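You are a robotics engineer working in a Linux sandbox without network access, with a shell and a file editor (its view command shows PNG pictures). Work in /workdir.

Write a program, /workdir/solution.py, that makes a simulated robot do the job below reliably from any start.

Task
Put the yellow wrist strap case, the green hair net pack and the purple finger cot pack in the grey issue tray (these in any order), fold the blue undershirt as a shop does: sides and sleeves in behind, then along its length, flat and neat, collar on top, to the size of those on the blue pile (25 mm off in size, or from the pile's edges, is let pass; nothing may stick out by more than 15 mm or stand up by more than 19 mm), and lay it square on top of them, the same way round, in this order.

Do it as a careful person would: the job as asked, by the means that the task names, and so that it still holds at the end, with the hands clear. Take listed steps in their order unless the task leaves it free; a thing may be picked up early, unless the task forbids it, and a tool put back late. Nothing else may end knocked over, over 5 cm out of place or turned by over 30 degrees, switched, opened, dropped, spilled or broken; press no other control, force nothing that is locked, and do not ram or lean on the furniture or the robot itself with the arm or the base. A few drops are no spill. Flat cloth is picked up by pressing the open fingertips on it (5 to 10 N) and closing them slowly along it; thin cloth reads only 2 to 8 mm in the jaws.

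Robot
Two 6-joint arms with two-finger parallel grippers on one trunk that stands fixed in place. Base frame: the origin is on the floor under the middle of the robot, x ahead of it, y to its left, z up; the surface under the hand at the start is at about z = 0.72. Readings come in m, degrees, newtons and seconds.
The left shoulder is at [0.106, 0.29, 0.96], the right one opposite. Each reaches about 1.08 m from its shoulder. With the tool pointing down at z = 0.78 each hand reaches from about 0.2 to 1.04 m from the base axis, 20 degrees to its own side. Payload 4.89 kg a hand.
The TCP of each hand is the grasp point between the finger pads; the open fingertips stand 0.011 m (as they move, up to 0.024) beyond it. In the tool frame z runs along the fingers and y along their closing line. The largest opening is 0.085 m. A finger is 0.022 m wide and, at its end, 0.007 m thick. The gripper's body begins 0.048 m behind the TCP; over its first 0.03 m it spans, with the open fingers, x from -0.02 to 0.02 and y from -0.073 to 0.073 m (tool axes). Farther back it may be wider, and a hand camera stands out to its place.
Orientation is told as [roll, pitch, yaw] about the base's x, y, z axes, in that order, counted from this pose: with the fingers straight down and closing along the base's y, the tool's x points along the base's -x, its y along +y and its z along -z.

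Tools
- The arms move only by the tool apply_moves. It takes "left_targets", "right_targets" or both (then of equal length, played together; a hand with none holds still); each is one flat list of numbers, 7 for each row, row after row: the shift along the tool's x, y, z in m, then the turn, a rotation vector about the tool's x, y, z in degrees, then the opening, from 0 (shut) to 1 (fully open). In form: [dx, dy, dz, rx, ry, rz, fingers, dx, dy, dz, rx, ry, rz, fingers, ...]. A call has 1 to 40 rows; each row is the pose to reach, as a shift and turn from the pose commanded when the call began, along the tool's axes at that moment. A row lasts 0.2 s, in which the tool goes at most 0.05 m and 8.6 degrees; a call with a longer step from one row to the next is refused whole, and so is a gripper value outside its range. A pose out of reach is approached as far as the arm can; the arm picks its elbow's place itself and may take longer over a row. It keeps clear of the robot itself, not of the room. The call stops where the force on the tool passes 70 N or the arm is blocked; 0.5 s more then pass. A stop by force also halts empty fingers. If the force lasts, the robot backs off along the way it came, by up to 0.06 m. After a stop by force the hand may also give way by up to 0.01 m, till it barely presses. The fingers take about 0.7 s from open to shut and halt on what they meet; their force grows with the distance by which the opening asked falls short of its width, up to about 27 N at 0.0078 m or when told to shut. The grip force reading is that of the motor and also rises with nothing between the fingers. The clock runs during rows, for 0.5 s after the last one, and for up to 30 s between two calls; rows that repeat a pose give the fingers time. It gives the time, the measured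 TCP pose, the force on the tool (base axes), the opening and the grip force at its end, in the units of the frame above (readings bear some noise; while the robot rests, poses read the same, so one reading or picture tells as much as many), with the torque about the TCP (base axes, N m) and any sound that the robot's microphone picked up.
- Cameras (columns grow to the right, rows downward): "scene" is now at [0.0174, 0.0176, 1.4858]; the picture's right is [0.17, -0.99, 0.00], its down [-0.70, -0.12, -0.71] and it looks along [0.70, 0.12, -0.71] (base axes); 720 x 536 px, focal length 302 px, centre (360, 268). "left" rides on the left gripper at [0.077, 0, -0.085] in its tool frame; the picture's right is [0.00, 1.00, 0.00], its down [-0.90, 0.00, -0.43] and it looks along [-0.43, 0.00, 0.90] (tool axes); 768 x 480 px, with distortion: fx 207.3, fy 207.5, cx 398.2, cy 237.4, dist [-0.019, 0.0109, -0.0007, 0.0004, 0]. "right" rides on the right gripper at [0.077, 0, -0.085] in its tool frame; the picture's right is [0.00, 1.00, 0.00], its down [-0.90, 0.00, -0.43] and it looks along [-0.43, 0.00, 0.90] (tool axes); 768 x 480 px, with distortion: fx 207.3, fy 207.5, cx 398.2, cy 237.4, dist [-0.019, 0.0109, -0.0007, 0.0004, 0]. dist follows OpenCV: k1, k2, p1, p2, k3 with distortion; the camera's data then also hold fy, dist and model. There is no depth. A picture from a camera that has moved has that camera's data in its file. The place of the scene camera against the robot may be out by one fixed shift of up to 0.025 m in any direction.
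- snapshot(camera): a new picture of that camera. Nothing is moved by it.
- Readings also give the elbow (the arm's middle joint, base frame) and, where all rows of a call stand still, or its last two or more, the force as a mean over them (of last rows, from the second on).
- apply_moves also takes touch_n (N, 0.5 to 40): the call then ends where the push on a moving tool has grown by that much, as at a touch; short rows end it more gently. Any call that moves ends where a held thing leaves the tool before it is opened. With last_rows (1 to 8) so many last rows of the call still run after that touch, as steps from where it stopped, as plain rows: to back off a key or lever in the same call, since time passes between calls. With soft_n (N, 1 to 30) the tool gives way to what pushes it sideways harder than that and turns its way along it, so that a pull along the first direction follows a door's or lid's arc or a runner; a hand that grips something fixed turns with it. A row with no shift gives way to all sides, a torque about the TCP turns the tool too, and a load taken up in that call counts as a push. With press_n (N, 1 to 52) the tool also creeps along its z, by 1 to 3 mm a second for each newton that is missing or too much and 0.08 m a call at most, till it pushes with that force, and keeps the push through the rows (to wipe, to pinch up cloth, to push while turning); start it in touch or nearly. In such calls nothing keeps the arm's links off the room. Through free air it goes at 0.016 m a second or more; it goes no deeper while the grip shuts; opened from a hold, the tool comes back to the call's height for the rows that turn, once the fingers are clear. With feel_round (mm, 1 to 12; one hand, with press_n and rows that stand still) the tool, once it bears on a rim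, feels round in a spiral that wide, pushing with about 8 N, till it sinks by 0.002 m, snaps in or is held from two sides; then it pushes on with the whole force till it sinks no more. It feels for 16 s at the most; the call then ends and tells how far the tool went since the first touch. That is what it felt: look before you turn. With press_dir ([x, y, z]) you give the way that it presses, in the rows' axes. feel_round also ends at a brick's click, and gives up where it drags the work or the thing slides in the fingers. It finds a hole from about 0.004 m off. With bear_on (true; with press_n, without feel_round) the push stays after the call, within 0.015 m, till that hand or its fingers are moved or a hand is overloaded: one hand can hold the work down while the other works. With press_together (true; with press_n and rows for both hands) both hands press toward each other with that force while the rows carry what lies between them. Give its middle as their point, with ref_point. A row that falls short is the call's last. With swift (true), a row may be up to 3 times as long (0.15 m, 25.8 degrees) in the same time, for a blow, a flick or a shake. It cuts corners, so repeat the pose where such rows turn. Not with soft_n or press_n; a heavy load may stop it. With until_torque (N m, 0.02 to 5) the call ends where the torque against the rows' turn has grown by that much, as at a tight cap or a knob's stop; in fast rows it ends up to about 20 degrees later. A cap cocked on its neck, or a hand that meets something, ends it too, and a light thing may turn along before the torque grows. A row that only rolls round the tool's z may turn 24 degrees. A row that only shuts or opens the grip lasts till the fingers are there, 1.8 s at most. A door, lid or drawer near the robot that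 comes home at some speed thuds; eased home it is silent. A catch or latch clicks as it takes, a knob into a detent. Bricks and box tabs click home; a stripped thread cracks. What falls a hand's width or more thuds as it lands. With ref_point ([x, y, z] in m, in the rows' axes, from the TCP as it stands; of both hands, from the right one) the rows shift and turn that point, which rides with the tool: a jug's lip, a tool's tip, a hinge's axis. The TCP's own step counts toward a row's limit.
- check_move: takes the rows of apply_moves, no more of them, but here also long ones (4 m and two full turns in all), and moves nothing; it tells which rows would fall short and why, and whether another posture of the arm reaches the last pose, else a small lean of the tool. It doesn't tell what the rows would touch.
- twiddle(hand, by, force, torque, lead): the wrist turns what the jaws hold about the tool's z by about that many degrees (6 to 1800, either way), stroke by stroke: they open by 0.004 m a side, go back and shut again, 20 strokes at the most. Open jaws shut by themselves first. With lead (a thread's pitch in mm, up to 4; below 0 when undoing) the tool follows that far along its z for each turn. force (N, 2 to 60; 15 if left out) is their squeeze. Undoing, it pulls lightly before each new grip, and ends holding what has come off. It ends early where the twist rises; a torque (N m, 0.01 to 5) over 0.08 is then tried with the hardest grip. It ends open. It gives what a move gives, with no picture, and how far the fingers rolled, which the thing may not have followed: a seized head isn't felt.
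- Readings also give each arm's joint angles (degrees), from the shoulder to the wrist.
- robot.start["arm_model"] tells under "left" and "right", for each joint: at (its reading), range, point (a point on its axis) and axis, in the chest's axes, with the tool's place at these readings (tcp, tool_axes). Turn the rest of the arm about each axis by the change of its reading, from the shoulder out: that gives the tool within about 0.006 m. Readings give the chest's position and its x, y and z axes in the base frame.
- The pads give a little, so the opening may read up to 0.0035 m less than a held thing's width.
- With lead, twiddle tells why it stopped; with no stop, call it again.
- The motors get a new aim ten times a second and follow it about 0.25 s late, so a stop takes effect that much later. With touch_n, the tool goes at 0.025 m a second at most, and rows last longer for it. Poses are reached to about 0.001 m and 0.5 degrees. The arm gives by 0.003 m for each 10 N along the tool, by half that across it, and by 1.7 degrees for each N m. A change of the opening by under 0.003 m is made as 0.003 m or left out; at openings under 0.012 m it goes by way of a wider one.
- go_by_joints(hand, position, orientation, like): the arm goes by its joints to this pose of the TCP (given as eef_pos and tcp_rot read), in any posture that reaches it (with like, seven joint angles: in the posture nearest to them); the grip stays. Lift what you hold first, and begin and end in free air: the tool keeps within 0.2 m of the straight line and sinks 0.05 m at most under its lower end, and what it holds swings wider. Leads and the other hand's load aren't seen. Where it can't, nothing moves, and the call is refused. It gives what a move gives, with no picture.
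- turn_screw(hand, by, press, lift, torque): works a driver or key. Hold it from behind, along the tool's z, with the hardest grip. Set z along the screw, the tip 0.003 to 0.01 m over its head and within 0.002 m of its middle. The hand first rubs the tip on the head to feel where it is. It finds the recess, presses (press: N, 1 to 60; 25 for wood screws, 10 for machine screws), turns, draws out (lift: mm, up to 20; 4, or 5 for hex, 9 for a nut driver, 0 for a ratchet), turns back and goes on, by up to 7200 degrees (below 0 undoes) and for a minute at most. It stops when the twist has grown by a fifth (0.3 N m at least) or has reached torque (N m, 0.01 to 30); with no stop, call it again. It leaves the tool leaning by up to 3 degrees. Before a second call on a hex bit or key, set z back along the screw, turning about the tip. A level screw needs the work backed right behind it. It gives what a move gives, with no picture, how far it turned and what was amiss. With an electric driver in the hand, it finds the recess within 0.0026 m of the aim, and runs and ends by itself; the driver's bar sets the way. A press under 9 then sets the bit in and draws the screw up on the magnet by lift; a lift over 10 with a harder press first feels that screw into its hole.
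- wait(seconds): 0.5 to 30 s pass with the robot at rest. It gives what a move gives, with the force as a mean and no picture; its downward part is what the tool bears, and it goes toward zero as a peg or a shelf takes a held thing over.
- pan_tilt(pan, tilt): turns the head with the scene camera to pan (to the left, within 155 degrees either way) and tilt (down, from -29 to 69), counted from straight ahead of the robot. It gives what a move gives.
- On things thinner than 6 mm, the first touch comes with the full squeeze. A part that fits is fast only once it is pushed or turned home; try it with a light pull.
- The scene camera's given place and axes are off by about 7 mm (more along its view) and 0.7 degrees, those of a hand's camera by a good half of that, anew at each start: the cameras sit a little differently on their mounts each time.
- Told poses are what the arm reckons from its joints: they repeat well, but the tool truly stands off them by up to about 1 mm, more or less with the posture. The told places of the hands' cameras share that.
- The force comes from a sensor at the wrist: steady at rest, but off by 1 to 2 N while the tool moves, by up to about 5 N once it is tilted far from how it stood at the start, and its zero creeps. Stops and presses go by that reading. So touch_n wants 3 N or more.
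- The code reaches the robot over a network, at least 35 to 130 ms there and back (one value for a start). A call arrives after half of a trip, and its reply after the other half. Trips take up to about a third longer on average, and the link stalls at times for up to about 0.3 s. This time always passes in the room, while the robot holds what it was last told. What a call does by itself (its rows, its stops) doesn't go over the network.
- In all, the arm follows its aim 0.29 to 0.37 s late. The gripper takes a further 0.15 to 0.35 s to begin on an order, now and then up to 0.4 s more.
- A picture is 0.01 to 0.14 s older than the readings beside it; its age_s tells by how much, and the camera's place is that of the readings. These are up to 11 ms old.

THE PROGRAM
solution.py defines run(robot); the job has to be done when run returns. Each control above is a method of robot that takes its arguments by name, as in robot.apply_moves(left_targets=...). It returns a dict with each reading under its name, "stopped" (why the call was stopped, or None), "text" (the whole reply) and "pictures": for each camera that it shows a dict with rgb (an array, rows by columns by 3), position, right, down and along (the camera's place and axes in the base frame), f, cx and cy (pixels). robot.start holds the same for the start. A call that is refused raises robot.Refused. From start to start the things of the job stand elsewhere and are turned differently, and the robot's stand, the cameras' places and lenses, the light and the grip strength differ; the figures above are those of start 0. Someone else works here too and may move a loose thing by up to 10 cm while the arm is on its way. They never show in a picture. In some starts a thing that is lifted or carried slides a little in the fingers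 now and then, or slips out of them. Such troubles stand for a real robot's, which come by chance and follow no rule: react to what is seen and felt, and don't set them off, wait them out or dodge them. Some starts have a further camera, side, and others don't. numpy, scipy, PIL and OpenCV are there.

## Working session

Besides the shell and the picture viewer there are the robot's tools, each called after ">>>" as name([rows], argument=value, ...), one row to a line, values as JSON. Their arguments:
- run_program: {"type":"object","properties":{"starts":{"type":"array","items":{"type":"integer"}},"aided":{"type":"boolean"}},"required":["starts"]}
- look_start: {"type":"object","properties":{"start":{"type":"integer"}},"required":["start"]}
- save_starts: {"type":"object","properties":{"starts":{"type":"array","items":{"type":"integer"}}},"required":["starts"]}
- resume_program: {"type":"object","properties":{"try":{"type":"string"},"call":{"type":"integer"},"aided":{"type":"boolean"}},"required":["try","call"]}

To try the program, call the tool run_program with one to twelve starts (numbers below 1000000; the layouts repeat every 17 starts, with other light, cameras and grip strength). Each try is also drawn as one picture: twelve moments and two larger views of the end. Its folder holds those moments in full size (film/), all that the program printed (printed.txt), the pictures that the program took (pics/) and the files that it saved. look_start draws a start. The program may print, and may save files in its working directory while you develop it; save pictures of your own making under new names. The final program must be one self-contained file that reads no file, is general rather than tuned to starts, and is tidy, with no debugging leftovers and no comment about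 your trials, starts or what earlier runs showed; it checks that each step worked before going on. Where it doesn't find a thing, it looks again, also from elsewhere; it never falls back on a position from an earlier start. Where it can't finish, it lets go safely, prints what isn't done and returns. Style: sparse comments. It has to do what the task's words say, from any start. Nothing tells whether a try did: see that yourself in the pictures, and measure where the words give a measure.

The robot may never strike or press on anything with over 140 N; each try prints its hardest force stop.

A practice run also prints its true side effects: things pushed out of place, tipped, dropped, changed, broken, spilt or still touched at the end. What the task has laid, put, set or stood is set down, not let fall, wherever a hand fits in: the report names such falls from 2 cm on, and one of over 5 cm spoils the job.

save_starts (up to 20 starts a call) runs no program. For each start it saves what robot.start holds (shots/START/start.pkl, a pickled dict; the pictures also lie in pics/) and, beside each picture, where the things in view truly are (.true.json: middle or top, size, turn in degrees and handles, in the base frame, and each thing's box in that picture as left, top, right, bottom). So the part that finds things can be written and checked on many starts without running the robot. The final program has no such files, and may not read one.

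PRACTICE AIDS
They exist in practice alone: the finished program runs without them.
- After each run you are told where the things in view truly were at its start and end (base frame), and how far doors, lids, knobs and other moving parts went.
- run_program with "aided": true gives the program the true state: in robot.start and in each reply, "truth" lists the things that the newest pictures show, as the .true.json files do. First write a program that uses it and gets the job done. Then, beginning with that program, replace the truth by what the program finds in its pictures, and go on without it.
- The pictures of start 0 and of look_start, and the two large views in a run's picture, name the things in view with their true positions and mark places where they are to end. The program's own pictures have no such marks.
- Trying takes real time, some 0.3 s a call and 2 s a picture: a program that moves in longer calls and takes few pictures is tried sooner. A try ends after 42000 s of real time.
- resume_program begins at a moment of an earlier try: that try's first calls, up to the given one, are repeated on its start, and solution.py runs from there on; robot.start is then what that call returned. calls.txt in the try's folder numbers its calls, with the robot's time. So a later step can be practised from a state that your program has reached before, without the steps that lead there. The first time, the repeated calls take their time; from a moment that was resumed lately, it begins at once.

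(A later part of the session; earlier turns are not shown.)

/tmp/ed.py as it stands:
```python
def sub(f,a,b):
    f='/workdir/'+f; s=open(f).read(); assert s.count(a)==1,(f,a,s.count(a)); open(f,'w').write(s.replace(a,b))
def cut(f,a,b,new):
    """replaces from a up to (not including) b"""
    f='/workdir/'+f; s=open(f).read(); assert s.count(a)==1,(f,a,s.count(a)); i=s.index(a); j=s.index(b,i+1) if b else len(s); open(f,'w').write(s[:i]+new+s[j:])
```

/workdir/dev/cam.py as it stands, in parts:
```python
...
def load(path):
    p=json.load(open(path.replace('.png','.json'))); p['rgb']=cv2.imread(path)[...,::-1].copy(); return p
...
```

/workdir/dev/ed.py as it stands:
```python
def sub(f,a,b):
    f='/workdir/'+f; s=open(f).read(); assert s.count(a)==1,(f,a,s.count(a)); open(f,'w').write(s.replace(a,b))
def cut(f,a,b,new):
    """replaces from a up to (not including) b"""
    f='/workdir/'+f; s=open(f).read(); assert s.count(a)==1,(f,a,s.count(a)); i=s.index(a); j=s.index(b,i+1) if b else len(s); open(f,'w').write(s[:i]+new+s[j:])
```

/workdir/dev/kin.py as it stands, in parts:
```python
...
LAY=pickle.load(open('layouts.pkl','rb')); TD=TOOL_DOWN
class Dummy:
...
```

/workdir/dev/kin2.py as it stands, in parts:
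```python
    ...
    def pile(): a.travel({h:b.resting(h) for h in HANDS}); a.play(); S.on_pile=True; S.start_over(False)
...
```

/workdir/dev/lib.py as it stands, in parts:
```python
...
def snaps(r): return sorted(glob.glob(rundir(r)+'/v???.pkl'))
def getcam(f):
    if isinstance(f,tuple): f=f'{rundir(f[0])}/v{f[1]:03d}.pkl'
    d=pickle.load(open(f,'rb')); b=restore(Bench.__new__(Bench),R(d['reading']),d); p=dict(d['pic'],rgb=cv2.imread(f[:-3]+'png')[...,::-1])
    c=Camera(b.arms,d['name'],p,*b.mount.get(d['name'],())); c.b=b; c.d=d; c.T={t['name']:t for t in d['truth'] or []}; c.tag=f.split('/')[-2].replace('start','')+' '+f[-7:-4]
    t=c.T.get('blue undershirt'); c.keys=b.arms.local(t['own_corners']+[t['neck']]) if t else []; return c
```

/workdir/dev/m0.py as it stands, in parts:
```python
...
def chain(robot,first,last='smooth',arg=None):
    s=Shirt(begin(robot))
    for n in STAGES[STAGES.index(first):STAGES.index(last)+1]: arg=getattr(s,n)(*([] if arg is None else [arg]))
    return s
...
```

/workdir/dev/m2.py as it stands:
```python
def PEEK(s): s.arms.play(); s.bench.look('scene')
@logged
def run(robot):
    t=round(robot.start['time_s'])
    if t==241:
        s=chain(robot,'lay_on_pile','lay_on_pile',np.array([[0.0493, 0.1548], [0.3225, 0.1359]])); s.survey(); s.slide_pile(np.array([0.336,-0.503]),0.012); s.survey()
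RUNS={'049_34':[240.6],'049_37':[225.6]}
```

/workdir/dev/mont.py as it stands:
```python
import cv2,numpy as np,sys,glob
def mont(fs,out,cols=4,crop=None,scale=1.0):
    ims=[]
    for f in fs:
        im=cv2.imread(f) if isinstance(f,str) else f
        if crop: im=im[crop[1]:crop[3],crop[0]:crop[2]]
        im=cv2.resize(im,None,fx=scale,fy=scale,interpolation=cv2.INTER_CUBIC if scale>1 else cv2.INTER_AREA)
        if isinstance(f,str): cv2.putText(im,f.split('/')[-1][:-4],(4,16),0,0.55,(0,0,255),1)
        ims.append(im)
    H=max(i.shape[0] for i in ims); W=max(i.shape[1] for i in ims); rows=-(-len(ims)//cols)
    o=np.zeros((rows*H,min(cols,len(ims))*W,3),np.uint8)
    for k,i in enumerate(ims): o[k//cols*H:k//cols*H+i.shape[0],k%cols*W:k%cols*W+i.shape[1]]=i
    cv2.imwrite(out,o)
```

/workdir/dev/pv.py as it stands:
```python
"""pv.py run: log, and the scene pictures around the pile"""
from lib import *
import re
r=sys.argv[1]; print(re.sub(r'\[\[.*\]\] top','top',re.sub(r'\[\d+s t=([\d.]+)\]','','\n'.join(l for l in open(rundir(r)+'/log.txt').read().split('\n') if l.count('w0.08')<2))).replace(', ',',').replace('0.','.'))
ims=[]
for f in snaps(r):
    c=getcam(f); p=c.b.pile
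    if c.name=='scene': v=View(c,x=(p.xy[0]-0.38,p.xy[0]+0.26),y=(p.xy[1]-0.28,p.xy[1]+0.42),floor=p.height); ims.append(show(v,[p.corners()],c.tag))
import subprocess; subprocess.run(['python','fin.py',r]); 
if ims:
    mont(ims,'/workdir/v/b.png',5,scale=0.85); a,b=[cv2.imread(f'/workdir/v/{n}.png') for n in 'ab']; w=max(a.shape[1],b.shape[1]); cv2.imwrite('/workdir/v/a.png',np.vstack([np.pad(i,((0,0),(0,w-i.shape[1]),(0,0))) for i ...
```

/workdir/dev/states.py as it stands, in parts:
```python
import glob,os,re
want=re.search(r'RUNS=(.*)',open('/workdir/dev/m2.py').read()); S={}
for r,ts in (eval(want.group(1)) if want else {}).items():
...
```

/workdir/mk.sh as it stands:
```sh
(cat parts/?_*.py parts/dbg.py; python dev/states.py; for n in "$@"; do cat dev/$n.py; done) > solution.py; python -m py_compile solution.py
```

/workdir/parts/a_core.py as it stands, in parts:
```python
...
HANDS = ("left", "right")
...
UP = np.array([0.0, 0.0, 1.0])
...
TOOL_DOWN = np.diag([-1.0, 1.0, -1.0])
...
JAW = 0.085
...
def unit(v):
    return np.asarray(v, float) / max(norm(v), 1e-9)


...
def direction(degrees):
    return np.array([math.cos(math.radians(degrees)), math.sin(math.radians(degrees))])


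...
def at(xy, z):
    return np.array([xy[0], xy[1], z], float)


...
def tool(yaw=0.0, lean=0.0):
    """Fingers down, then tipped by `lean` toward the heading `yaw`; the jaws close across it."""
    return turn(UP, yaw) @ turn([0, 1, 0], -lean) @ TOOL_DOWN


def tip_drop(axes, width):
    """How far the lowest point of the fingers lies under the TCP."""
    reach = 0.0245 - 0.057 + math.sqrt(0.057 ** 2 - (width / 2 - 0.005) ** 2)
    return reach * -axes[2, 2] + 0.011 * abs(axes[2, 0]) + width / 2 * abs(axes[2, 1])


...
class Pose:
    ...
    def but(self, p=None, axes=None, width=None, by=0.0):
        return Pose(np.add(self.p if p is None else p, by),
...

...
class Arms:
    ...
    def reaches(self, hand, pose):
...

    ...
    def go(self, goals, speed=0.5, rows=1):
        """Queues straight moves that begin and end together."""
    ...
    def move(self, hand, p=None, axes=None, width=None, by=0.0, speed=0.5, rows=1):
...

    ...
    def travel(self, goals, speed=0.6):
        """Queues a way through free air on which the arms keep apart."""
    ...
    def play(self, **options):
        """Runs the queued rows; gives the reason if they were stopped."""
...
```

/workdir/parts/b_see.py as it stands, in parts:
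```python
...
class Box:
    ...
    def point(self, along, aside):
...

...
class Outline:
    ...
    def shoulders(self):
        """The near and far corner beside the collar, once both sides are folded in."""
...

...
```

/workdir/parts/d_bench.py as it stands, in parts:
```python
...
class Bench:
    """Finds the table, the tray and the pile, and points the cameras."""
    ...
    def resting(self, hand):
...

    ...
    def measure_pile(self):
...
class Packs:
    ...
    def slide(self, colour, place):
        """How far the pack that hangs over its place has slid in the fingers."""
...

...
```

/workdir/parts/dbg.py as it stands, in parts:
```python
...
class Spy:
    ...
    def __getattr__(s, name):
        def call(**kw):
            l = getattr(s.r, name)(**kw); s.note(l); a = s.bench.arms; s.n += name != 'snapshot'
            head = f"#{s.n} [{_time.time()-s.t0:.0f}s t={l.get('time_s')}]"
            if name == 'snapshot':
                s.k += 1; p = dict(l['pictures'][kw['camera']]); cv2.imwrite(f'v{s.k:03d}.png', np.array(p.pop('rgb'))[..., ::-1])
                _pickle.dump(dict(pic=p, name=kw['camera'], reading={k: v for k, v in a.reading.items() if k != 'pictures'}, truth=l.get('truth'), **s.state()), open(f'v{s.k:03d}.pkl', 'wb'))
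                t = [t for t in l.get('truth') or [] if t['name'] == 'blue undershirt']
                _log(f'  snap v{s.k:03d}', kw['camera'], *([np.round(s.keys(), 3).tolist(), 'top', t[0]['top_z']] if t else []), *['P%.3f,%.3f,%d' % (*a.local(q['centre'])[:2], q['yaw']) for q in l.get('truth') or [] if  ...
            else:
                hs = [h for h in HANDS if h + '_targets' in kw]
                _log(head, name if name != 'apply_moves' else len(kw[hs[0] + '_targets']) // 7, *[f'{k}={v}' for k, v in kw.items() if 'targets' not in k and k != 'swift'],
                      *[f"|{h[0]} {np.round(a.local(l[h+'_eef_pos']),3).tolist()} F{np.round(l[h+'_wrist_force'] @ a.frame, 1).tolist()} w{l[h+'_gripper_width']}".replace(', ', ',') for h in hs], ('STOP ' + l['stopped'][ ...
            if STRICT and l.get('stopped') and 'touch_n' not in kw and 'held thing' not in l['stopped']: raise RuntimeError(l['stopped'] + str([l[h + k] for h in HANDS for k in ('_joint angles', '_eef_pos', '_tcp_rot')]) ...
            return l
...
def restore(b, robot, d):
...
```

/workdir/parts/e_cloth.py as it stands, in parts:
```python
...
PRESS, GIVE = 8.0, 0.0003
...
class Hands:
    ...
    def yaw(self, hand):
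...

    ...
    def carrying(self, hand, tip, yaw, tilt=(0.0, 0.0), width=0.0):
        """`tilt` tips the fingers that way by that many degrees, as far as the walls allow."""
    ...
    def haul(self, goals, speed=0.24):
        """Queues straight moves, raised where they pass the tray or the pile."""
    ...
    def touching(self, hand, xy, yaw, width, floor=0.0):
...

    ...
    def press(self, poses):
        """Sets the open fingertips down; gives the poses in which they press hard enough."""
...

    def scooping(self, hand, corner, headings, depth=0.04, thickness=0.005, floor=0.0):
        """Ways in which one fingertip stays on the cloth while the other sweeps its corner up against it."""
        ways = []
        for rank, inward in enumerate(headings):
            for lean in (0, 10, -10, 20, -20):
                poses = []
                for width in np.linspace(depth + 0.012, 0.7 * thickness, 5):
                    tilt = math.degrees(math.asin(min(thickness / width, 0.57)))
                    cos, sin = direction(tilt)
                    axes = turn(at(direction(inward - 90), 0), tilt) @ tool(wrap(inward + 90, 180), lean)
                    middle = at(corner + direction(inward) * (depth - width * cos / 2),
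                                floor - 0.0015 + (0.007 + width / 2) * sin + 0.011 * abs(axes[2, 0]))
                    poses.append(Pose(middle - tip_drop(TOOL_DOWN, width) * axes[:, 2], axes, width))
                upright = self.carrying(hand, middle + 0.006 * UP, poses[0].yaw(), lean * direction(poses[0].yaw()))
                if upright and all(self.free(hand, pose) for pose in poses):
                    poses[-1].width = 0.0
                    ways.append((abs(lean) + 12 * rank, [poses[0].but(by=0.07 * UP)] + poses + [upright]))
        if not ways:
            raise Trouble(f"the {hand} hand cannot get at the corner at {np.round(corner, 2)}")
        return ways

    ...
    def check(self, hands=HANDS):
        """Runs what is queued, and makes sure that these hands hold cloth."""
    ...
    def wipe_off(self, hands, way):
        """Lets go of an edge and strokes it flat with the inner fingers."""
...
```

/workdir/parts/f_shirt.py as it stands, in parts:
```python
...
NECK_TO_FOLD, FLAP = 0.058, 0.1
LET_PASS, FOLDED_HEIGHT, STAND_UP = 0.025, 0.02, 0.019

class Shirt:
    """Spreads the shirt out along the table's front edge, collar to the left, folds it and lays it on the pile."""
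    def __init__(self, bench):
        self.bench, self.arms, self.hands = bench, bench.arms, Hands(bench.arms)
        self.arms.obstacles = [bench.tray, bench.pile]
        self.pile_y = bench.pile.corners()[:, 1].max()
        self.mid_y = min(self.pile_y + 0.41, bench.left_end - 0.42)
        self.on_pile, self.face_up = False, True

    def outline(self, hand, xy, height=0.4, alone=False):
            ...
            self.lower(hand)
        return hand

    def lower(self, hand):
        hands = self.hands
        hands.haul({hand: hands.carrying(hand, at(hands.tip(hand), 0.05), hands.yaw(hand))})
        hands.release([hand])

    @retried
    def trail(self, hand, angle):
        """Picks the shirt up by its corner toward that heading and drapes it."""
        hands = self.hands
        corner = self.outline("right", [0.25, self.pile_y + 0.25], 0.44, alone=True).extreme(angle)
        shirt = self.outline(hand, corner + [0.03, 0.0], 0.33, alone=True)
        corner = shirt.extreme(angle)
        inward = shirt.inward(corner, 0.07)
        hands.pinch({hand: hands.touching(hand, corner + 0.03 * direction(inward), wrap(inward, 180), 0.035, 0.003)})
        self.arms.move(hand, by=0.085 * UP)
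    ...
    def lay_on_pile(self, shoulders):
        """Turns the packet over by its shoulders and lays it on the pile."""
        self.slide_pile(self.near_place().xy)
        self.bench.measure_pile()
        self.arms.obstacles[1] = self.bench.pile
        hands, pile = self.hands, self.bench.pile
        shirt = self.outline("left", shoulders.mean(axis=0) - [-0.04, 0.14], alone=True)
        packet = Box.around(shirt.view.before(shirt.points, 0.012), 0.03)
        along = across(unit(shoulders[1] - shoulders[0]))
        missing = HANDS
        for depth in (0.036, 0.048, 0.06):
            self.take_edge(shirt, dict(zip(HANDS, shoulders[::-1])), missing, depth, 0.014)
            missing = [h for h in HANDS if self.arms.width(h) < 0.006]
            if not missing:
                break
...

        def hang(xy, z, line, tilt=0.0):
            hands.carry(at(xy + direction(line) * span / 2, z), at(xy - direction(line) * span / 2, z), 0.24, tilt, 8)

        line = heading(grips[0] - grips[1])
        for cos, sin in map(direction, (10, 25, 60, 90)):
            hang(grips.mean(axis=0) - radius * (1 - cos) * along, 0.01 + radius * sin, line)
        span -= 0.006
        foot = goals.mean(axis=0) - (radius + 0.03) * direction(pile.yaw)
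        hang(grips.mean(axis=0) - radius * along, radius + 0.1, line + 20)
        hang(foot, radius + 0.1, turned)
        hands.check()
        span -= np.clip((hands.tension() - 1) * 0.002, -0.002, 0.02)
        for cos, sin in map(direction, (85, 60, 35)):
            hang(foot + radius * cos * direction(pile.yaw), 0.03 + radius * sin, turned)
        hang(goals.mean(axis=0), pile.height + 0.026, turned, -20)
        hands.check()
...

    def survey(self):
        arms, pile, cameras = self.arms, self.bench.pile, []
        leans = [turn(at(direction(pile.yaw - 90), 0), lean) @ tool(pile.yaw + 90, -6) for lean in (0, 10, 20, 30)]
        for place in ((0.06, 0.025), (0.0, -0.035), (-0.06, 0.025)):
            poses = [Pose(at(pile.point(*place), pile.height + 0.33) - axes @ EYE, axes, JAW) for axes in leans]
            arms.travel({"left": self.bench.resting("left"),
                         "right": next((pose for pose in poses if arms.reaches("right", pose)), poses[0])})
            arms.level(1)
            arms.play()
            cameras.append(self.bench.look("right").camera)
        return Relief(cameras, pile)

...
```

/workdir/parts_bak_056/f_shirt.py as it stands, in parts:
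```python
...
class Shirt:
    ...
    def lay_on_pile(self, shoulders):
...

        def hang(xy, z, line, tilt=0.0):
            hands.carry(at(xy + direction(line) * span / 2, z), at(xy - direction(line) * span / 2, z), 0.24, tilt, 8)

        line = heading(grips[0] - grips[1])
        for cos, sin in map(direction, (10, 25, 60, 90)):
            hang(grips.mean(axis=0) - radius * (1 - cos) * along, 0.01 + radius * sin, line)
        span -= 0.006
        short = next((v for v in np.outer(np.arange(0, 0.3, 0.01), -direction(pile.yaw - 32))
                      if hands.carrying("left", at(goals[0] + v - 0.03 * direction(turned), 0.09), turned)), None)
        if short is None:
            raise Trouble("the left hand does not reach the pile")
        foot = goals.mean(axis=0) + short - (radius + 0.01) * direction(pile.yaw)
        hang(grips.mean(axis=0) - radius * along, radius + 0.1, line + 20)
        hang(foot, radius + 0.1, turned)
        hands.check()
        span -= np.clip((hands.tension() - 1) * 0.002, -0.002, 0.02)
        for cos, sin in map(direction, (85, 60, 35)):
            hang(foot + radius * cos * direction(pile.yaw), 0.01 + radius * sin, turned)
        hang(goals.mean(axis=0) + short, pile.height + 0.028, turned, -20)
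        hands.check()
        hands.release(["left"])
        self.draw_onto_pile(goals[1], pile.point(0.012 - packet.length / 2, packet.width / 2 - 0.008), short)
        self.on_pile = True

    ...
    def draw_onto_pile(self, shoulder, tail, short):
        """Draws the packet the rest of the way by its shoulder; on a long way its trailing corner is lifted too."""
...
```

View /workdir/v/a.png

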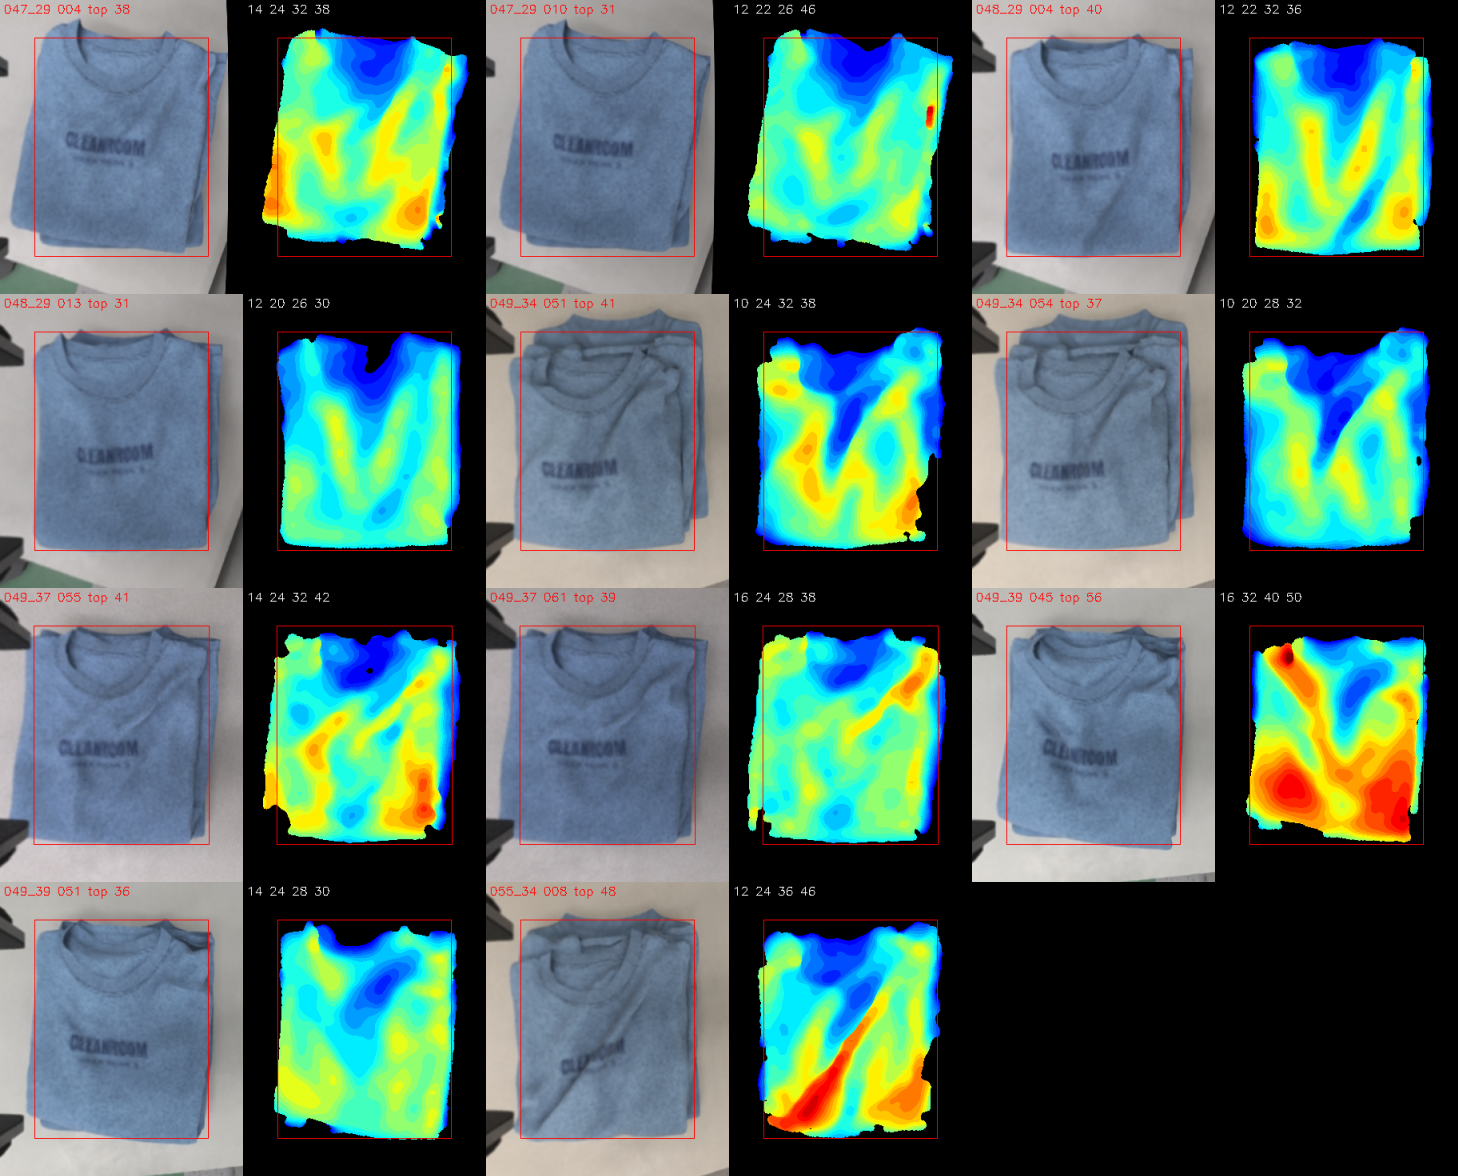

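```bash
cd /workdir/dev && cat > pl.py <<'EOF'
from lib import *
for r in sys.argv[1:]:
    last=None
    for f in snaps(r):
        d=pickle.load(open(f,'rb')); L=[('%.3f,%.3f,%.3f,%d'%(*((np.array(t['centre'])-d['origin'])@np.array(d['frame'])),t['yaw'])) for t in d['truth'] or [] if t['name'].startswith('folded')]
        if L and L!=last: print(r,f[-7:-4],*L,'seen',np.round(d['pile'],3).tolist() if d['pile'] else None); last=L
EOF
python pl.py 049_34 054_34 055_34 049_37 049_39 049_36 048_29 047_29; grep -A12 'STAGE lay_on' ../runs/049_start37/log.txt | cut -c1-170 | head -14;  grep -A12 'STAGE lay_on' ../runs/049_start34/log.txt | cut -c1-170 | head -14; cut -c1-170 ../runs/048_start29/log.txt | head -12
```

```text
049_34 006 0.336,-0.503,0.049,-108 0.349,-0.505,0.029,-107 0.344,-0.495,0.009,-109 seen [0.323, -0.504, -18.128, 0.343, 0.275, 0.058]
049_34 045 0.336,-0.503,0.049,-108 0.344,-0.495,0.009,-109 0.349,-0.505,0.029,-107 seen [0.327, -0.502, -18.062, 0.341, 0.271, 0.058]
049_34 047 0.336,-0.503,0.049,-108 0.349,-0.505,0.029,-107 0.344,-0.495,0.009,-109 seen [0.327, -0.502, -18.062, 0.341, 0.271, 0.058]
049_34 050 0.363,-0.535,0.049,-105 0.350,-0.506,0.029,-107 0.345,-0.495,0.009,-109 seen [0.327, -0.502, -18.066, 0.341, 0.271, 0.058]
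054_34 001 0.336,-0.503,0.049,-108 0.349,-0.505,0.029,-107 0.344,-0.495,0.009,-109 seen [0.327, -0.502, -18.062, 0.341, 0.271, 0.058]
054_34 005 0.344,-0.513,0.049,-106 0.350,-0.506,0.029,-107 0.345,-0.496,0.009,-109 seen [0.327, -0.503, -18.057, 0.341, 0.272, 0.058]
054_34 006 0.358,-0.527,0.049,-103 0.350,-0.506,0.029,-107 0.345,-0.496,0.009,-109 seen [0.327, -0.503, -18.057, 0.341, 0.272, 0.058]
055_34 001 0.336,-0.503,0.049,-108 0.349,-0.505,0.029,-107 0.344,-0.495,0.009,-109 seen [0.327, -0.502, -18.062, 0.341, 0.271, 0.058]
055_34 003 0.345,-0.513,0.049,-106 0.349,-0.505,0.029,-107 0.344,-0.495,0.009,-109 seen [0.327, -0.503, -18.056, 0.341, 0.272, 0.058]
055_34 005 0.346,-0.515,0.049,-106 0.349,-0.505,0.029,-107 0.344,-0.495,0.009,-109 seen [0.327, -0.503, -18.056, 0.341, 0.272, 0.058]
055_34 006 0.348,-0.517,0.049,-106 0.350,-0.506,0.029,-107 0.345,-0.496,0.009,-109 seen [0.327, -0.503, -18.056, 0.341, 0.272, 0.058]
049_37 006 0.357,-0.543,0.049,-88 0.373,-0.539,0.029,-87 0.367,-0.537,0.009,-90 seen [0.349, -0.545, 1.29, 0.343, 0.279, 0.056]
049_37 042 0.357,-0.543,0.049,-88 0.373,-0.539,0.029,-87 seen [0.351, -0.545, 2.021, 0.342, 0.273, 0.056]
049_37 043 0.357,-0.543,0.049,-88 0.373,-0.539,0.029,-87 0.367,-0.537,0.009,-90 seen [0.351, -0.545, 2.021, 0.342, 0.273, 0.056]
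049_37 049 0.357,-0.543,0.049,-88 0.367,-0.537,0.009,-90 0.373,-0.539,0.029,-87 seen [0.351, -0.545, 2.021, 0.342, 0.273, 0.056]
049_37 051 0.357,-0.543,0.049,-88 seen [0.351, -0.545, 2.021, 0.342, 0.273, 0.056]
049_37 052 0.357,-0.543,0.049,-88 0.373,-0.539,0.029,-87 0.367,-0.537,0.009,-90 seen [0.351, -0.545, 2.021, 0.342, 0.273, 0.056]
049_37 067 0.357,-0.543,0.049,-88 0.373,-0.539,0.029,-87 seen [0.351, -0.544, 1.94, 0.342, 0.273, 0.056]
049_37 068 0.357,-0.543,0.049,-88 0.373,-0.539,0.029,-87 0.367,-0.537,0.009,-90 seen [0.351, -0.544, 1.94, 0.342, 0.273, 0.056]
049_37 074 0.357,-0.543,0.049,-88 0.367,-0.537,0.009,-90 0.373,-0.539,0.029,-87 seen [0.351, -0.544, 1.94, 0.342, 0.273, 0.056]
049_39 001 0.754,-0.398,0.049,-96 0.771,-0.405,0.029,-95 0.765,-0.402,0.009,-98 seen None
049_39 002 0.296,-0.398,0.049,-96 0.313,-0.405,0.029,-95 0.307,-0.402,0.009,-98 seen None
049_39 005 0.296,-0.398,0.049,-96 seen None
049_39 006 0.296,-0.398,0.049,-96 0.313,-0.405,0.029,-95 0.307,-0.402,0.009,-98 seen [0.284, -0.399, -6.174, 0.346, 0.276, 0.058]
049_39 012 0.296,-0.398,0.049,-96 seen [0.288, -0.398, -5.965, 0.341, 0.271, 0.058]
049_39 031 0.296,-0.398,0.049,-96 0.313,-0.405,0.029,-95 0.307,-0.402,0.009,-98 seen [0.288, -0.398, -5.965, 0.341, 0.271, 0.058]
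049_39 039 0.296,-0.398,0.049,-96 0.307,-0.402,0.009,-98 0.313,-0.405,0.029,-95 seen [0.288, -0.398, -5.965, 0.341, 0.271, 0.058]
049_39 041 0.296,-0.398,0.049,-96 0.313,-0.405,0.029,-95 0.307,-0.402,0.009,-98 seen [0.288, -0.398, -5.965, 0.341, 0.271, 0.058]
049_36 005 0.284,-0.403,0.049,-102 seen None
049_36 006 0.284,-0.403,0.049,-102 0.299,-0.411,0.029,-101 0.293,-0.402,0.009,-103 seen [0.274, -0.403, -11.844, 0.348, 0.275, 0.058]
049_36 012 0.284,-0.403,0.049,-102 seen [0.276, -0.402, -11.677, 0.341, 0.271, 0.058]
049_36 038 0.284,-0.403,0.049,-102 0.299,-0.411,0.029,-101 0.293,-0.402,0.009,-103 seen [0.276, -0.402, -11.677, 0.341, 0.271, 0.058]
049_36 048 0.284,-0.403,0.049,-102 0.293,-0.402,0.009,-103 0.299,-0.411,0.029,-101 seen [0.276, -0.402, -11.677, 0.341, 0.271, 0.058]
049_36 050 0.284,-0.403,0.049,-102 0.299,-0.411,0.029,-101 0.293,-0.402,0.009,-103 seen [0.276, -0.402, -11.677, 0.341, 0.271, 0.058]
048_29 001 0.291,-0.564,0.049,-71 0.303,-0.569,0.029,-70 0.296,-0.563,0.009,-72 seen [0.285, -0.568, 19.686, 0.342, 0.273, 0.059]
048_29 003 0.295,-0.565,0.049,-70 0.304,-0.569,0.029,-69 0.297,-0.563,0.009,-72 seen [0.284, -0.568, 19.708, 0.342, 0.272, 0.059]
047_29 001 0.291,-0.564,0.049,-71 0.303,-0.569,0.029,-70 0.296,-0.563,0.009,-72 seen [0.285, -0.568, 19.686, 0.342, 0.273, 0.059]
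047_29 003 0.293,-0.565,0.049,-71 0.304,-0.569,0.029,-70 0.297,-0.563,0.009,-72 seen [0.284, -0.568, 19.708, 0.342, 0.272, 0.059]
STAGE lay_on_pile t 249.1 [[0.0079, 0.1195], [0.283, 0.1178]]
#100 [1415s t=251.2] 7 |l [0.087,0.328,0.33] F[-0.5,0.2,0.8] w0.0853 |r [0.34,-0.548,0.369] F[0.4,-1.0,-1.1] w0.0853 
  snap v052 right [[0.172, 0.122, 0.004], [0.075, 0.103, 0.005], [0.211, 0.023, 0.014], [0.073, 0.01, 0.005], [0.156, 0.138, 0.002]] top 0.767
#101 [1417s t=253.8] 4 |l [0.131,-0.022,0.33] F[-0.4,0.3,0.5] w0.0853 |r [0.081,-0.569,0.33] F[1.0,-0.7,-1.3] w0.0853 
  snap v053 left [[0.172, 0.122, 0.004], [0.075, 0.103, 0.005], [0.211, 0.023, 0.014], [0.073, 0.01, 0.005], [0.156, 0.138, 0.002]] top 0.767
#102 [1452s t=258.9] 19 |l [0.262,0.099,0.029] F[0.1,1.4,8.1] w0.0071 |r [0.026,0.113,0.097] F[-0.5,-0.5,-1.0] w0.0556 
#103 [1534s t=263.0] 17 |l [0.262,0.083,0.037] F[-1.1,-0.2,5.2] w0.0069 |r [0.025,0.1,0.028] F[-0.2,0.4,4.2] w0.0076 
#104 [1633s t=269.1] 26 |l [0.004,-0.337,0.407] F[0.0,-1.7,1.1] w0.0069 |r [0.012,-0.56,0.406] F[-0.7,2.0,-1.5] w0.0064 
#105 [1690s t=272.4] 11 |l [0.292,-0.328,0.101] F[-1.5,-0.8,2.2] w0.0069 |r [0.312,-0.551,0.106] F[-0.1,0.6,-0.3] w0.0064 
#106 [1770s t=275.9] 11 |l [0.277,-0.299,0.175] F[-1.4,1.0,2.9] w0.0349 |r [0.461,-0.656,0.102] F[-2.9,0.4,0.5] w0.0064 
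#107 [1806s t=278.7] 8 |l [0.277,-0.299,0.175] F[-1.1,0.9,2.5] w0.0349 |r [0.492,-0.661,0.186] F[-0.5,-0.6,-2.1] w0.03 
STAGE smooth t 278.7 None
#108 [1807s t=280.9] 7 |l [0.088,0.328,0.329] F[-0.2,-0.0,0.7] w0.0853 |r [0.406,-0.451,0.293] F[0.4,-0.9,-1.1] w0.0853 
STAGE lay_on_pile t 240.6 [[0.0493, 0.1548], [0.3225, 0.1359]]
#96 [1371s t=243.0] 7 |l [0.049,0.331,0.33] F[0.8,-0.2,-0.5] w0.0851 |r [0.316,-0.503,0.37] F[0.6,1.1,-0.4] w0.0851 
  snap v048 right [[0.21, 0.118, 0.012], [0.12, 0.162, 0.012], [0.245, 0.04, 0.014], [0.092, 0.057, 0.005], [0.193, 0.167, 0.002]] top 0.766
#97 [1373s t=244.8] 4 |l [0.17,0.005,0.329] F[0.5,-0.3,-0.3] w0.0851 |r [0.038,-0.561,0.33] F[0.9,0.9,0.3] w0.0851 
  snap v049 left [[0.21, 0.118, 0.012], [0.12, 0.162, 0.012], [0.245, 0.04, 0.014], [0.092, 0.057, 0.005], [0.193, 0.167, 0.002]] top 0.766
#98 [1427s t=250.6] 19 |l [0.3,0.12,0.029] F[-0.1,1.0,5.2] w0.011 |r [0.068,0.151,0.099] F[0.9,1.5,0.1] w0.0619 
#99 [1503s t=254.8] 17 |l [0.299,0.105,0.038] F[-1.1,-0.7,5.5] w0.0106 |r [0.07,0.134,0.031] F[2.2,2.9,5.0] w0.0072 
#100 [1600s t=260.8] 25 |l [0.055,-0.175,0.397] F[-0.2,-2.3,-1.5] w0.0103 |r [-0.008,-0.377,0.399] F[-0.1,2.6,-1.2] w0.0065 
#101 [1649s t=263.9] 11 |l [0.312,-0.26,0.101] F[0.1,-2.7,-0.4] w0.0103 |r [0.271,-0.465,0.108] F[-1.7,0.7,0.3] w0.0061 
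#102 [1725s t=267.9] 12 |l [0.292,-0.236,0.176] F[0.8,-1.3,-1.1] w0.0353 |r [0.39,-0.643,0.101] F[0.4,3.2,-0.4] w0.0061 
#103 [1769s t=270.6] 8 |l [0.292,-0.236,0.177] F[1.0,-1.5,-1.2] w0.0353 |r [0.396,-0.663,0.168] F[2.2,3.2,-1.4] w0.03 
STAGE smooth t 270.6 None
#104 [1771s t=273.0] 7 |l [0.049,0.33,0.33] F[0.4,-0.5,0.1] w0.0851 |r [0.442,-0.441,0.301] F[0.7,0.7,0.3] w0.0851 
STAGE lay_on_pile t 218.7 [[0.0179, 0.124], [0.2969, 0.1216]]
#1 [5s t=221.3] 8 |l [0.093,0.322,0.329] F[0.7,-0.5,0.0] w0.0851 |r [0.271,-0.568,0.37] F[-0.2,0.1,-0.2] w0.0851 
  snap v001 right [[0.182, 0.126, 0.007], [0.1, 0.095, 0.007], [0.222, 0.032, 0.013], [0.076, 0.028, 0.005], [0.171, 0.143, 0.002]] top 0.76
#2 [7s t=223.2] 4 |l [0.141,-0.018,0.33] F[0.2,-0.4,0.1] w0.0851 |r [0.076,-0.574,0.329] F[-0.2,0.2,-0.1] w0.0851 
  snap v002 left [[0.182, 0.126, 0.007], [0.1, 0.095, 0.007], [0.222, 0.032, 0.013], [0.076, 0.028, 0.005], [0.171, 0.143, 0.002]] top 0.76
#3 [41s t=228.5] 19 |l [0.276,0.103,0.029] F[0.3,2.2,7.4] w0.0076 |r [0.036,0.12,0.098] F[-0.2,-0.2,0.1] w0.0553 
#4 [104s t=232.6] 17 |l [0.275,0.088,0.037] F[0.3,-0.4,2.9] w0.0072 |r [0.036,0.108,0.029] F[-0.5,1.2,6.3] w0.008 
#5 [201s t=239.2] 29 |l [-0.055,-0.489,0.402] F[3.3,-3.4,1.1] w0.0072 |r [0.023,-0.703,0.405] F[-2.6,5.2,-0.6] w0.0076 
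#6 [251s t=242.2] 11 |l [0.224,-0.394,0.103] F[1.9,-0.6,3.2] w0.0072 |r [0.308,-0.598,0.109] F[-3.0,1.9,0.7] w0.0072 
#7 [303s t=245.1] 8 |l [0.213,-0.361,0.173] F[1.1,1.5,2.1] w0.0352 |r [0.429,-0.64,0.106] F[-2.3,0.2,1.0] w0.0072 
#8 [336s t=247.8] 8 |l [0.213,-0.361,0.173] F[1.0,1.6,2.6] w0.0352 |r [0.465,-0.627,0.193] F[0.0,0.1,0.1] w0.03 
STAGE smooth t 247.8 None
```

```bash
cd /workdir && cp -r parts parts_bak_057 && cp parts_bak_056/f_shirt.py parts/ && cd dev && cat > /tmp/e.py <<'EOF'
from ed import *
cut('parts/f_shirt.py','''        self.draw_onto_pile(goals[1]''','''    def survey(self):''','''        for rest, speed in ((0.9 * short, 0.15), (0, 0.6)):
            hands.haul({"right": hands.carrying("right", at(goals[1] + rest, pile.height + 0.026), hands.yaw("right"),
                                                30 * unit(pile.xy - goals[1]))}, speed)
        hands.check(["right"])
        hands.wipe_off(["right"], at(0.05 * direction(pile.yaw - 8), -0.004))
        self.on_pile = True

''')
cut('dev/m2.py',"    if t==241:","RUNS=","""    if t==241:
        s=chain(robot,'lay_on_pile','lay_on_pile',np.array([[0.0493, 0.1548], [0.3225, 0.1359]])); s.survey()
""")
EOF
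python /tmp/e.py; python -c "
from lib import *
print([t for t in getcam(('057_34',1)).d['truth'] if t['name'].startswith('folded')])"; cd ..; sh mk.sh m0 m2
```

```text
[{'name': 'folded blue undershirt', 'centre': [0.672, -0.366, 0.769], 'size': [0.286, 0.372, 0.02], 'yaw': -108.0, 'tilt': 0, 'foot_top_z': [0.759, 0.779]}, {'name': 'folded blue undershirt', 'centre': [0.685, -0.368, 0.749], 'size': [0.286, 0.372, 0.02], 'yaw': -107.0, 'tilt': 0, 'foot_top_z': [0.736, 0.761]}, {'name': 'folded blue undershirt', 'centre': [0.681, -0.358, 0.729], 'size': [0.286, 0.372, 0.02], 'yaw': -109.0, 'tilt': 0, 'foot_top_z': [0.716, 0.742]}]
```

>>> resume_program(try="049_start34", call=142, aided=true)

```text
start 34: the program ran to its end; ended at 275 s after 15 calls; force stops 0; side effects: none; picture: runs/058_start34/film.png
truly, at the start (base frame, m): yellow wrist strap case middle [0.855, 0.353, 0.733], turned -100.0 degrees; tray top [1.048, 0.251, 0.724], turned -70.0 degrees; green hair net pack middle [0.752, 0.376, 0.735], turned -115.0 degrees; purple finger cot pack middle [0.655, 0.399, 0.735], turned -97.0 degrees; blue undershirt middle [0.743, -0.088, 0.759], its own corners (two of the hem, then the upper outer ends) [[0.633, -0.015, 0.722], [0.703, -0.058, 0.722], [0.714, -0.151, 0.721], [0.696, 0.049, 0.721]], the middle of its top edge [0.858, -0.127, 0.722], 14% lying open
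truly, at the end (base frame, m): yellow wrist strap case middle [1.113, 0.425, 0.737], turned -177.0 degrees; tray top [1.163, 0.422, 0.724], turned -90.0 degrees; green hair net pack middle [1.207, 0.445, 0.739], turned 180.0 degrees; purple finger cot pack middle [1.209, 0.384, 0.739], turned 176.0 degrees; blue undershirt middle [0.865, -0.492, 0.788], its own corners (two of the hem, then the upper outer ends) [[1.023, -0.511, 0.784], [1.011, -0.617, 0.799], [0.875, -0.474, 0.784], [0.846, -0.528, 0.788]], the middle of its top edge [1.009, -0.524, 0.788], 27% lying open; folded blue undershirt middle [0.922, -0.545, 0.769], turned -105.0 degrees; folded blue undershirt middle [0.933, -0.546, 0.749], turned -104.0 degrees; folded blue undershirt middle [0.927, -0.536, 0.729], turned -106.0 degrees
wall 01:13:03
```

```bash
cd /workdir/dev && python pv.py 058_34 | cut -c1-200
```

```text
058_34 5 out near,right / far,left [[-12.0, 7.0], [3.0, 2.0]] 1.2s
STAGE lay_on_pile t 24.6 [[.0493,.1548],[.3225,.1359]]
  snap v001 right top .766 P.336,-.503,-108 P.349,-.505,-107 P.344,-.495,-109
  snap v002 left top .766 P.336,-.503,-108 P.349,-.505,-107 P.344,-.495,-109
#3  19 |l [.301,.119,.029] F[-.4,1.0,4.6] w.0106 |r [.069,.149,.097] F[1.1,.7,-.2] w.0608 
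#4  17 |l [.299,.104,.038] F[.1,-1.0,5.2] w.0106 |r [.071,.133,.03] F[2.0,2.4,6.6] w.008 
#5  25 |l [.057,-.177,.399] F[-.2,-3.7,-1.4] w.0106 |r [-.006,-.377,.399] F[-.2,4.0,-1.1] w.0076 
#6  11 |l [.313,-.262,.102] F[.3,-3.2,-.8] w.0103 |r [.274,-.465,.11] F[-1.3,1.5,.1] w.0072 
#7  10 |l [.288,-.232,.184] F[.8,-1.6,-.9] w.0357 |r [.395,-.64,.107] F[.4,3.0,-1.2] w.0072 
  snap v003 right top .821 P.369,-.545,-105 P.380,-.546,-104 P.374,-.536,-106
  snap v004 right top .821 P.369,-.545,-105 P.380,-.546,-104 P.374,-.536,-106
  snap v005 right top .821 P.369,-.545,-105 P.380,-.546,-104 P.374,-.536,-106
SURVEY 5
```

```bash
cd /workdir/dev && cat > /tmp/e.py <<'EOF'
from ed import *
sub('parts/f_shirt.py','''LET_PASS, FOLDED''','''DRAG, DRAG_HEADING = (0.1, 0.14), -30
LET_PASS, FOLDED''')
sub('parts/f_shirt.py','''        self.on_pile, self.face_up = False, True
''','''        self.pile_home, self.on_pile, self.face_up = bench.pile.xy, False, True
''')
cut('parts/f_shirt.py','''    @retried
    def lay_on_pile''','''        shirt = self.outline("left", shoulders.mean''','''    def shortfall(self, shift=0.0):
        """How far short of its place on the pile the left hand has to let go of the shoulder."""
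        pile = self.bench.pile
        return next((way for way in np.arange(DRAG[0], 0.5, 0.01) if self.hands.carrying(
            "left", at(pile.point(0.135, 0.085) + shift - way * direction(pile.yaw + DRAG_HEADING), 0.09), pile.yaw + 90)), 1.0)

    def bring_pile_near(self):
        bench = self.bench
        if self.shortfall() > DRAG[1]:
            ways = np.outer(np.arange(0.04, bench.pile.xy[0] - 0.13, 0.02), [-1, 0])
            way = next((way for way in ways if self.shortfall(way) < np.mean(DRAG) + 0.005), ways[-1])
            self.hands.slide("right", bench.pile.xy, way, bench.pile.yaw, bench.pile.height)
            bench.pile.xy = bench.pile.xy + way
        bench.measure_pile()

    def push_pile_home(self):
        """Pushes on the lowest shirt, with the open fingertips."""
        arms, pile = self.arms, self.bench.pile
        way = self.pile_home - pile.xy
        if way[0] < 0.02:
            return
        start = pile.xy - unit(way) * (pile.length / 2 / (unit(way) @ direction(pile.yaw)) + 0.035)
        poses = [Pose(at(start, 0.006) - tip_drop(TOOL_DOWN, JAW) * axes[:, 2], axes, JAW)
                 for axes in (tool(pile.yaw, lean) for lean in (30, 20, 10))]
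        pose = next((pose for pose in poses if arms.reaches("right", pose)), poses[-1])
        arms.travel({"right": pose.but(by=0.14 * UP)})
        arms.go({"right": pose}, 0.2)
        arms.move("right", by=at(way + 0.03 * unit(way), 0), speed=0.1)
        arms.move("right", by=at(-0.02 * unit(way), 0))
        arms.move("right", by=0.14 * UP)
        pile.xy = self.pile_home

    @retried
    def lay_on_pile(self, shoulders):
        """Turns the packet over by its shoulders, lays it short of the pile and draws it flat onto it."""
        self.bring_pile_near()
        hands, pile = self.hands, self.bench.pile
        self.arms.obstacles[1] = pile
''')
cut('parts/f_shirt.py','''        short = next((v for v in np.outer''','''        foot = goals.mean''','''        short = -self.shortfall() * direction(pile.yaw + DRAG_HEADING)
''')
cut('parts/f_shirt.py','''        for rest, speed in ((0.9''','''        hands.check(["right"])
        hands.wipe_off(["right"]''','''        hands.haul({"right": hands.carrying("right", at(goals[1], pile.height + 0.025), hands.yaw("right"),
                                            30 * unit(pile.xy - goals[1]))}, 0.15)
''')
sub('parts/e_cloth.py','''    def scooping(self''','''    def slide(self, hand, xy, way, yaw, floor):
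        """Slides what lies under the open fingertips."""
        arms = self.arms
        arms.go(self.press({hand: self.touching(hand, xy, yaw, 0.07, floor)}))
        arms.move(hand, by=at(way, 0), speed=0.1)
        arms.play(press_n=PRESS, press_dir=(-UP @ arms.pose(hand).axes).tolist())
        arms.move(hand, by=0.06 * UP, speed=0.2)

    def scooping(self''')
cut('dev/m2.py',"    if t==241:","RUNS=","""    if t==241:
        s=chain(robot,'lay_on_pile','lay_on_pile',np.array([[0.0493, 0.1548], [0.3225, 0.1359]])); s.survey(); p=s.bench.pile
        s.hands.slide('right',p.point(-0.11,-0.04),0.02*direction(p.yaw-90),p.yaw,p.height+0.012); s.survey()
        s.hands.slide('right',p.point(0.03,0.03),0.02*direction(p.yaw+45),p.yaw+45,p.height+0.012); s.survey()
        s.push_pile_home(); s.survey()
""")
sub('parts/dbg.py',"and k != 'swift']","and k not in ('swift', 'press_dir')]")
EOF
python /tmp/e.py; cat > near.py <<'EOF'
from kin import *
for s in range(17):
    d=LAY[s]; b=restore(Bench.__new__(Bench),Dummy(start(s)),d); a=b.arms; b.measure_pile=lambda:None; S=Shirt(b); p0=b.pile.xy.copy(); a.travel({h:b.resting(h) for h in HANDS}); a.play()
    t=time.time()
    try: s0=S.shortfall(); S.bring_pile_near(); print(s,p0.round(2),round(b.pile.yaw),'short %.2f %.2f'%(s0,S.shortfall()),'way',(b.pile.xy-p0).round(2),'%.1fs'%(time.time()-t),end=' '); S.push_pile_home(); a.play(); print(a.pose('right').axes[:,2].round(2))
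    except Trouble as e: print(s,p0.round(2),e)
EOF
python near.py; cd ..; sh mk.sh m0 m2
```

```text
0 [ 0.32 -0.51] -19 short 0.25 0.12 way [-0.18  0.  ] 0.3s [ 0.47 -0.17 -0.87]
1 [ 0.36 -0.51] -2 short 0.20 0.11 way [-0.12  0.  ] 0.1s [ 0.5  -0.01 -0.87]
2 [ 0.28 -0.4 ] -13 short 0.13 0.13 way [0. 0.] 0.0s [ 0.17 -0.03 -0.98]
3 [ 0.31 -0.56] 0 short 0.19 0.12 way [-0.1  0. ] 0.1s [ 0.5   0.   -0.87]
4 [ 0.3 -0.5] -3 short 0.12 0.12 way [0. 0.] 0.0s [ 0.17 -0.04 -0.98]
5 [ 0.29 -0.38] -5 short 0.10 0.10 way [0. 0.] 0.0s [ 0.17 -0.04 -0.98]
6 [ 0.37 -0.41] 2 short 0.10 0.10 way [0. 0.] 0.0s [ 0.17 -0.04 -0.98]
7 [ 0.23 -0.46] 0 short 0.10 0.10 way [0. 0.] 0.0s [ 0.17 -0.05 -0.98]
8 [ 0.33 -0.45] -18 short 0.14 0.14 way [0. 0.] 0.0s [ 0.17 -0.04 -0.98]
9 [ 0.3  -0.46] -17 short 0.15 0.11 way [-0.06  0.  ] 0.1s [ 0.48 -0.15 -0.87]
10 [ 0.27 -0.56] 7 short 0.12 0.12 way [0. 0.] 0.1s [ 0.17 -0.04 -0.98]
11 [ 0.28 -0.44] 17 short 0.10 0.10 way [0. 0.] 0.0s [ 0.17 -0.04 -0.98]
12 [ 0.29 -0.57] 18 short 0.16 0.12 way [-0.04  0.  ] 0.1s [ 0.48  0.15 -0.87]
13 [ 0.31 -0.57] -5 short 0.36 0.23 way [-0.16  0.  ] 0.6s [ 0.17 -0.01 -0.98]
14 [ 0.29 -0.57] 5 short 0.40 0.29 way [-0.14  0.  ] 1.2s [ 0.17  0.02 -0.98]
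15 [ 0.25 -0.39] 12 short 0.10 0.10 way [0. 0.] 0.0s [ 0.17 -0.02 -0.98]
16 [ 0.35 -0.36] -16 short 0.10 0.10 way [0. 0.] 0.0s [ 0.17 -0.02 -0.98]
```

```bash
cd /workdir && sed -i 's/Pose(at(start, 0.006)/Pose(at(start, 0.009)/' parts/f_shirt.py && sh mk.sh m0 m2 && cd dev && python kin.py '[0,1,3,7,12]' fold_length
```

```text
0 mid 0.08 t 49.7 cpu 1
1 mid 0.04 t 48.9 cpu 1
3 mid -0.02 t 49.1 cpu 1
7 mid 0.08 t 44.9 cpu 1
12 mid 0.02 t 48.7 cpu 1
```

>>> resume_program(try="049_start34", call=142, aided=true)

```text
start 34: the program ran to its end; ended at 316 s after 45 calls; force stops 0; side effects: none; picture: runs/059_start34/film.png
truly, at the start (base frame, m): yellow wrist strap case middle [0.855, 0.353, 0.733], turned -100.0 degrees; tray top [1.048, 0.251, 0.724], turned -70.0 degrees; green hair net pack middle [0.752, 0.376, 0.735], turned -115.0 degrees; purple finger cot pack middle [0.655, 0.399, 0.735], turned -97.0 degrees; blue undershirt middle [0.743, -0.088, 0.759], its own corners (two of the hem, then the upper outer ends) [[0.633, -0.015, 0.722], [0.703, -0.058, 0.722], [0.714, -0.151, 0.721], [0.696, 0.049, 0.721]], the middle of its top edge [0.858, -0.127, 0.722], 14% lying open
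truly, at the end (base frame, m): yellow wrist strap case middle [1.113, 0.425, 0.737], turned -177.0 degrees; tray top [1.163, 0.422, 0.724], turned -90.0 degrees; green hair net pack middle [1.207, 0.445, 0.739], turned 180.0 degrees; purple finger cot pack middle [1.209, 0.384, 0.739], turned 176.0 degrees; blue undershirt middle [0.808, -0.487, 0.786], its own corners (two of the hem, then the upper outer ends) [[0.969, -0.492, 0.785], [0.949, -0.611, 0.795], [0.781, -0.484, 0.784], [0.787, -0.486, 0.789]], the middle of its top edge [0.945, -0.488, 0.788], 26% lying open; folded blue undershirt middle [0.871, -0.548, 0.769], turned -106.0 degrees; folded blue undershirt middle [0.883, -0.549, 0.749], turned -105.0 degrees; folded blue undershirt middle [0.875, -0.539, 0.729], turned -108.0 degrees
wall 01:22:14
```

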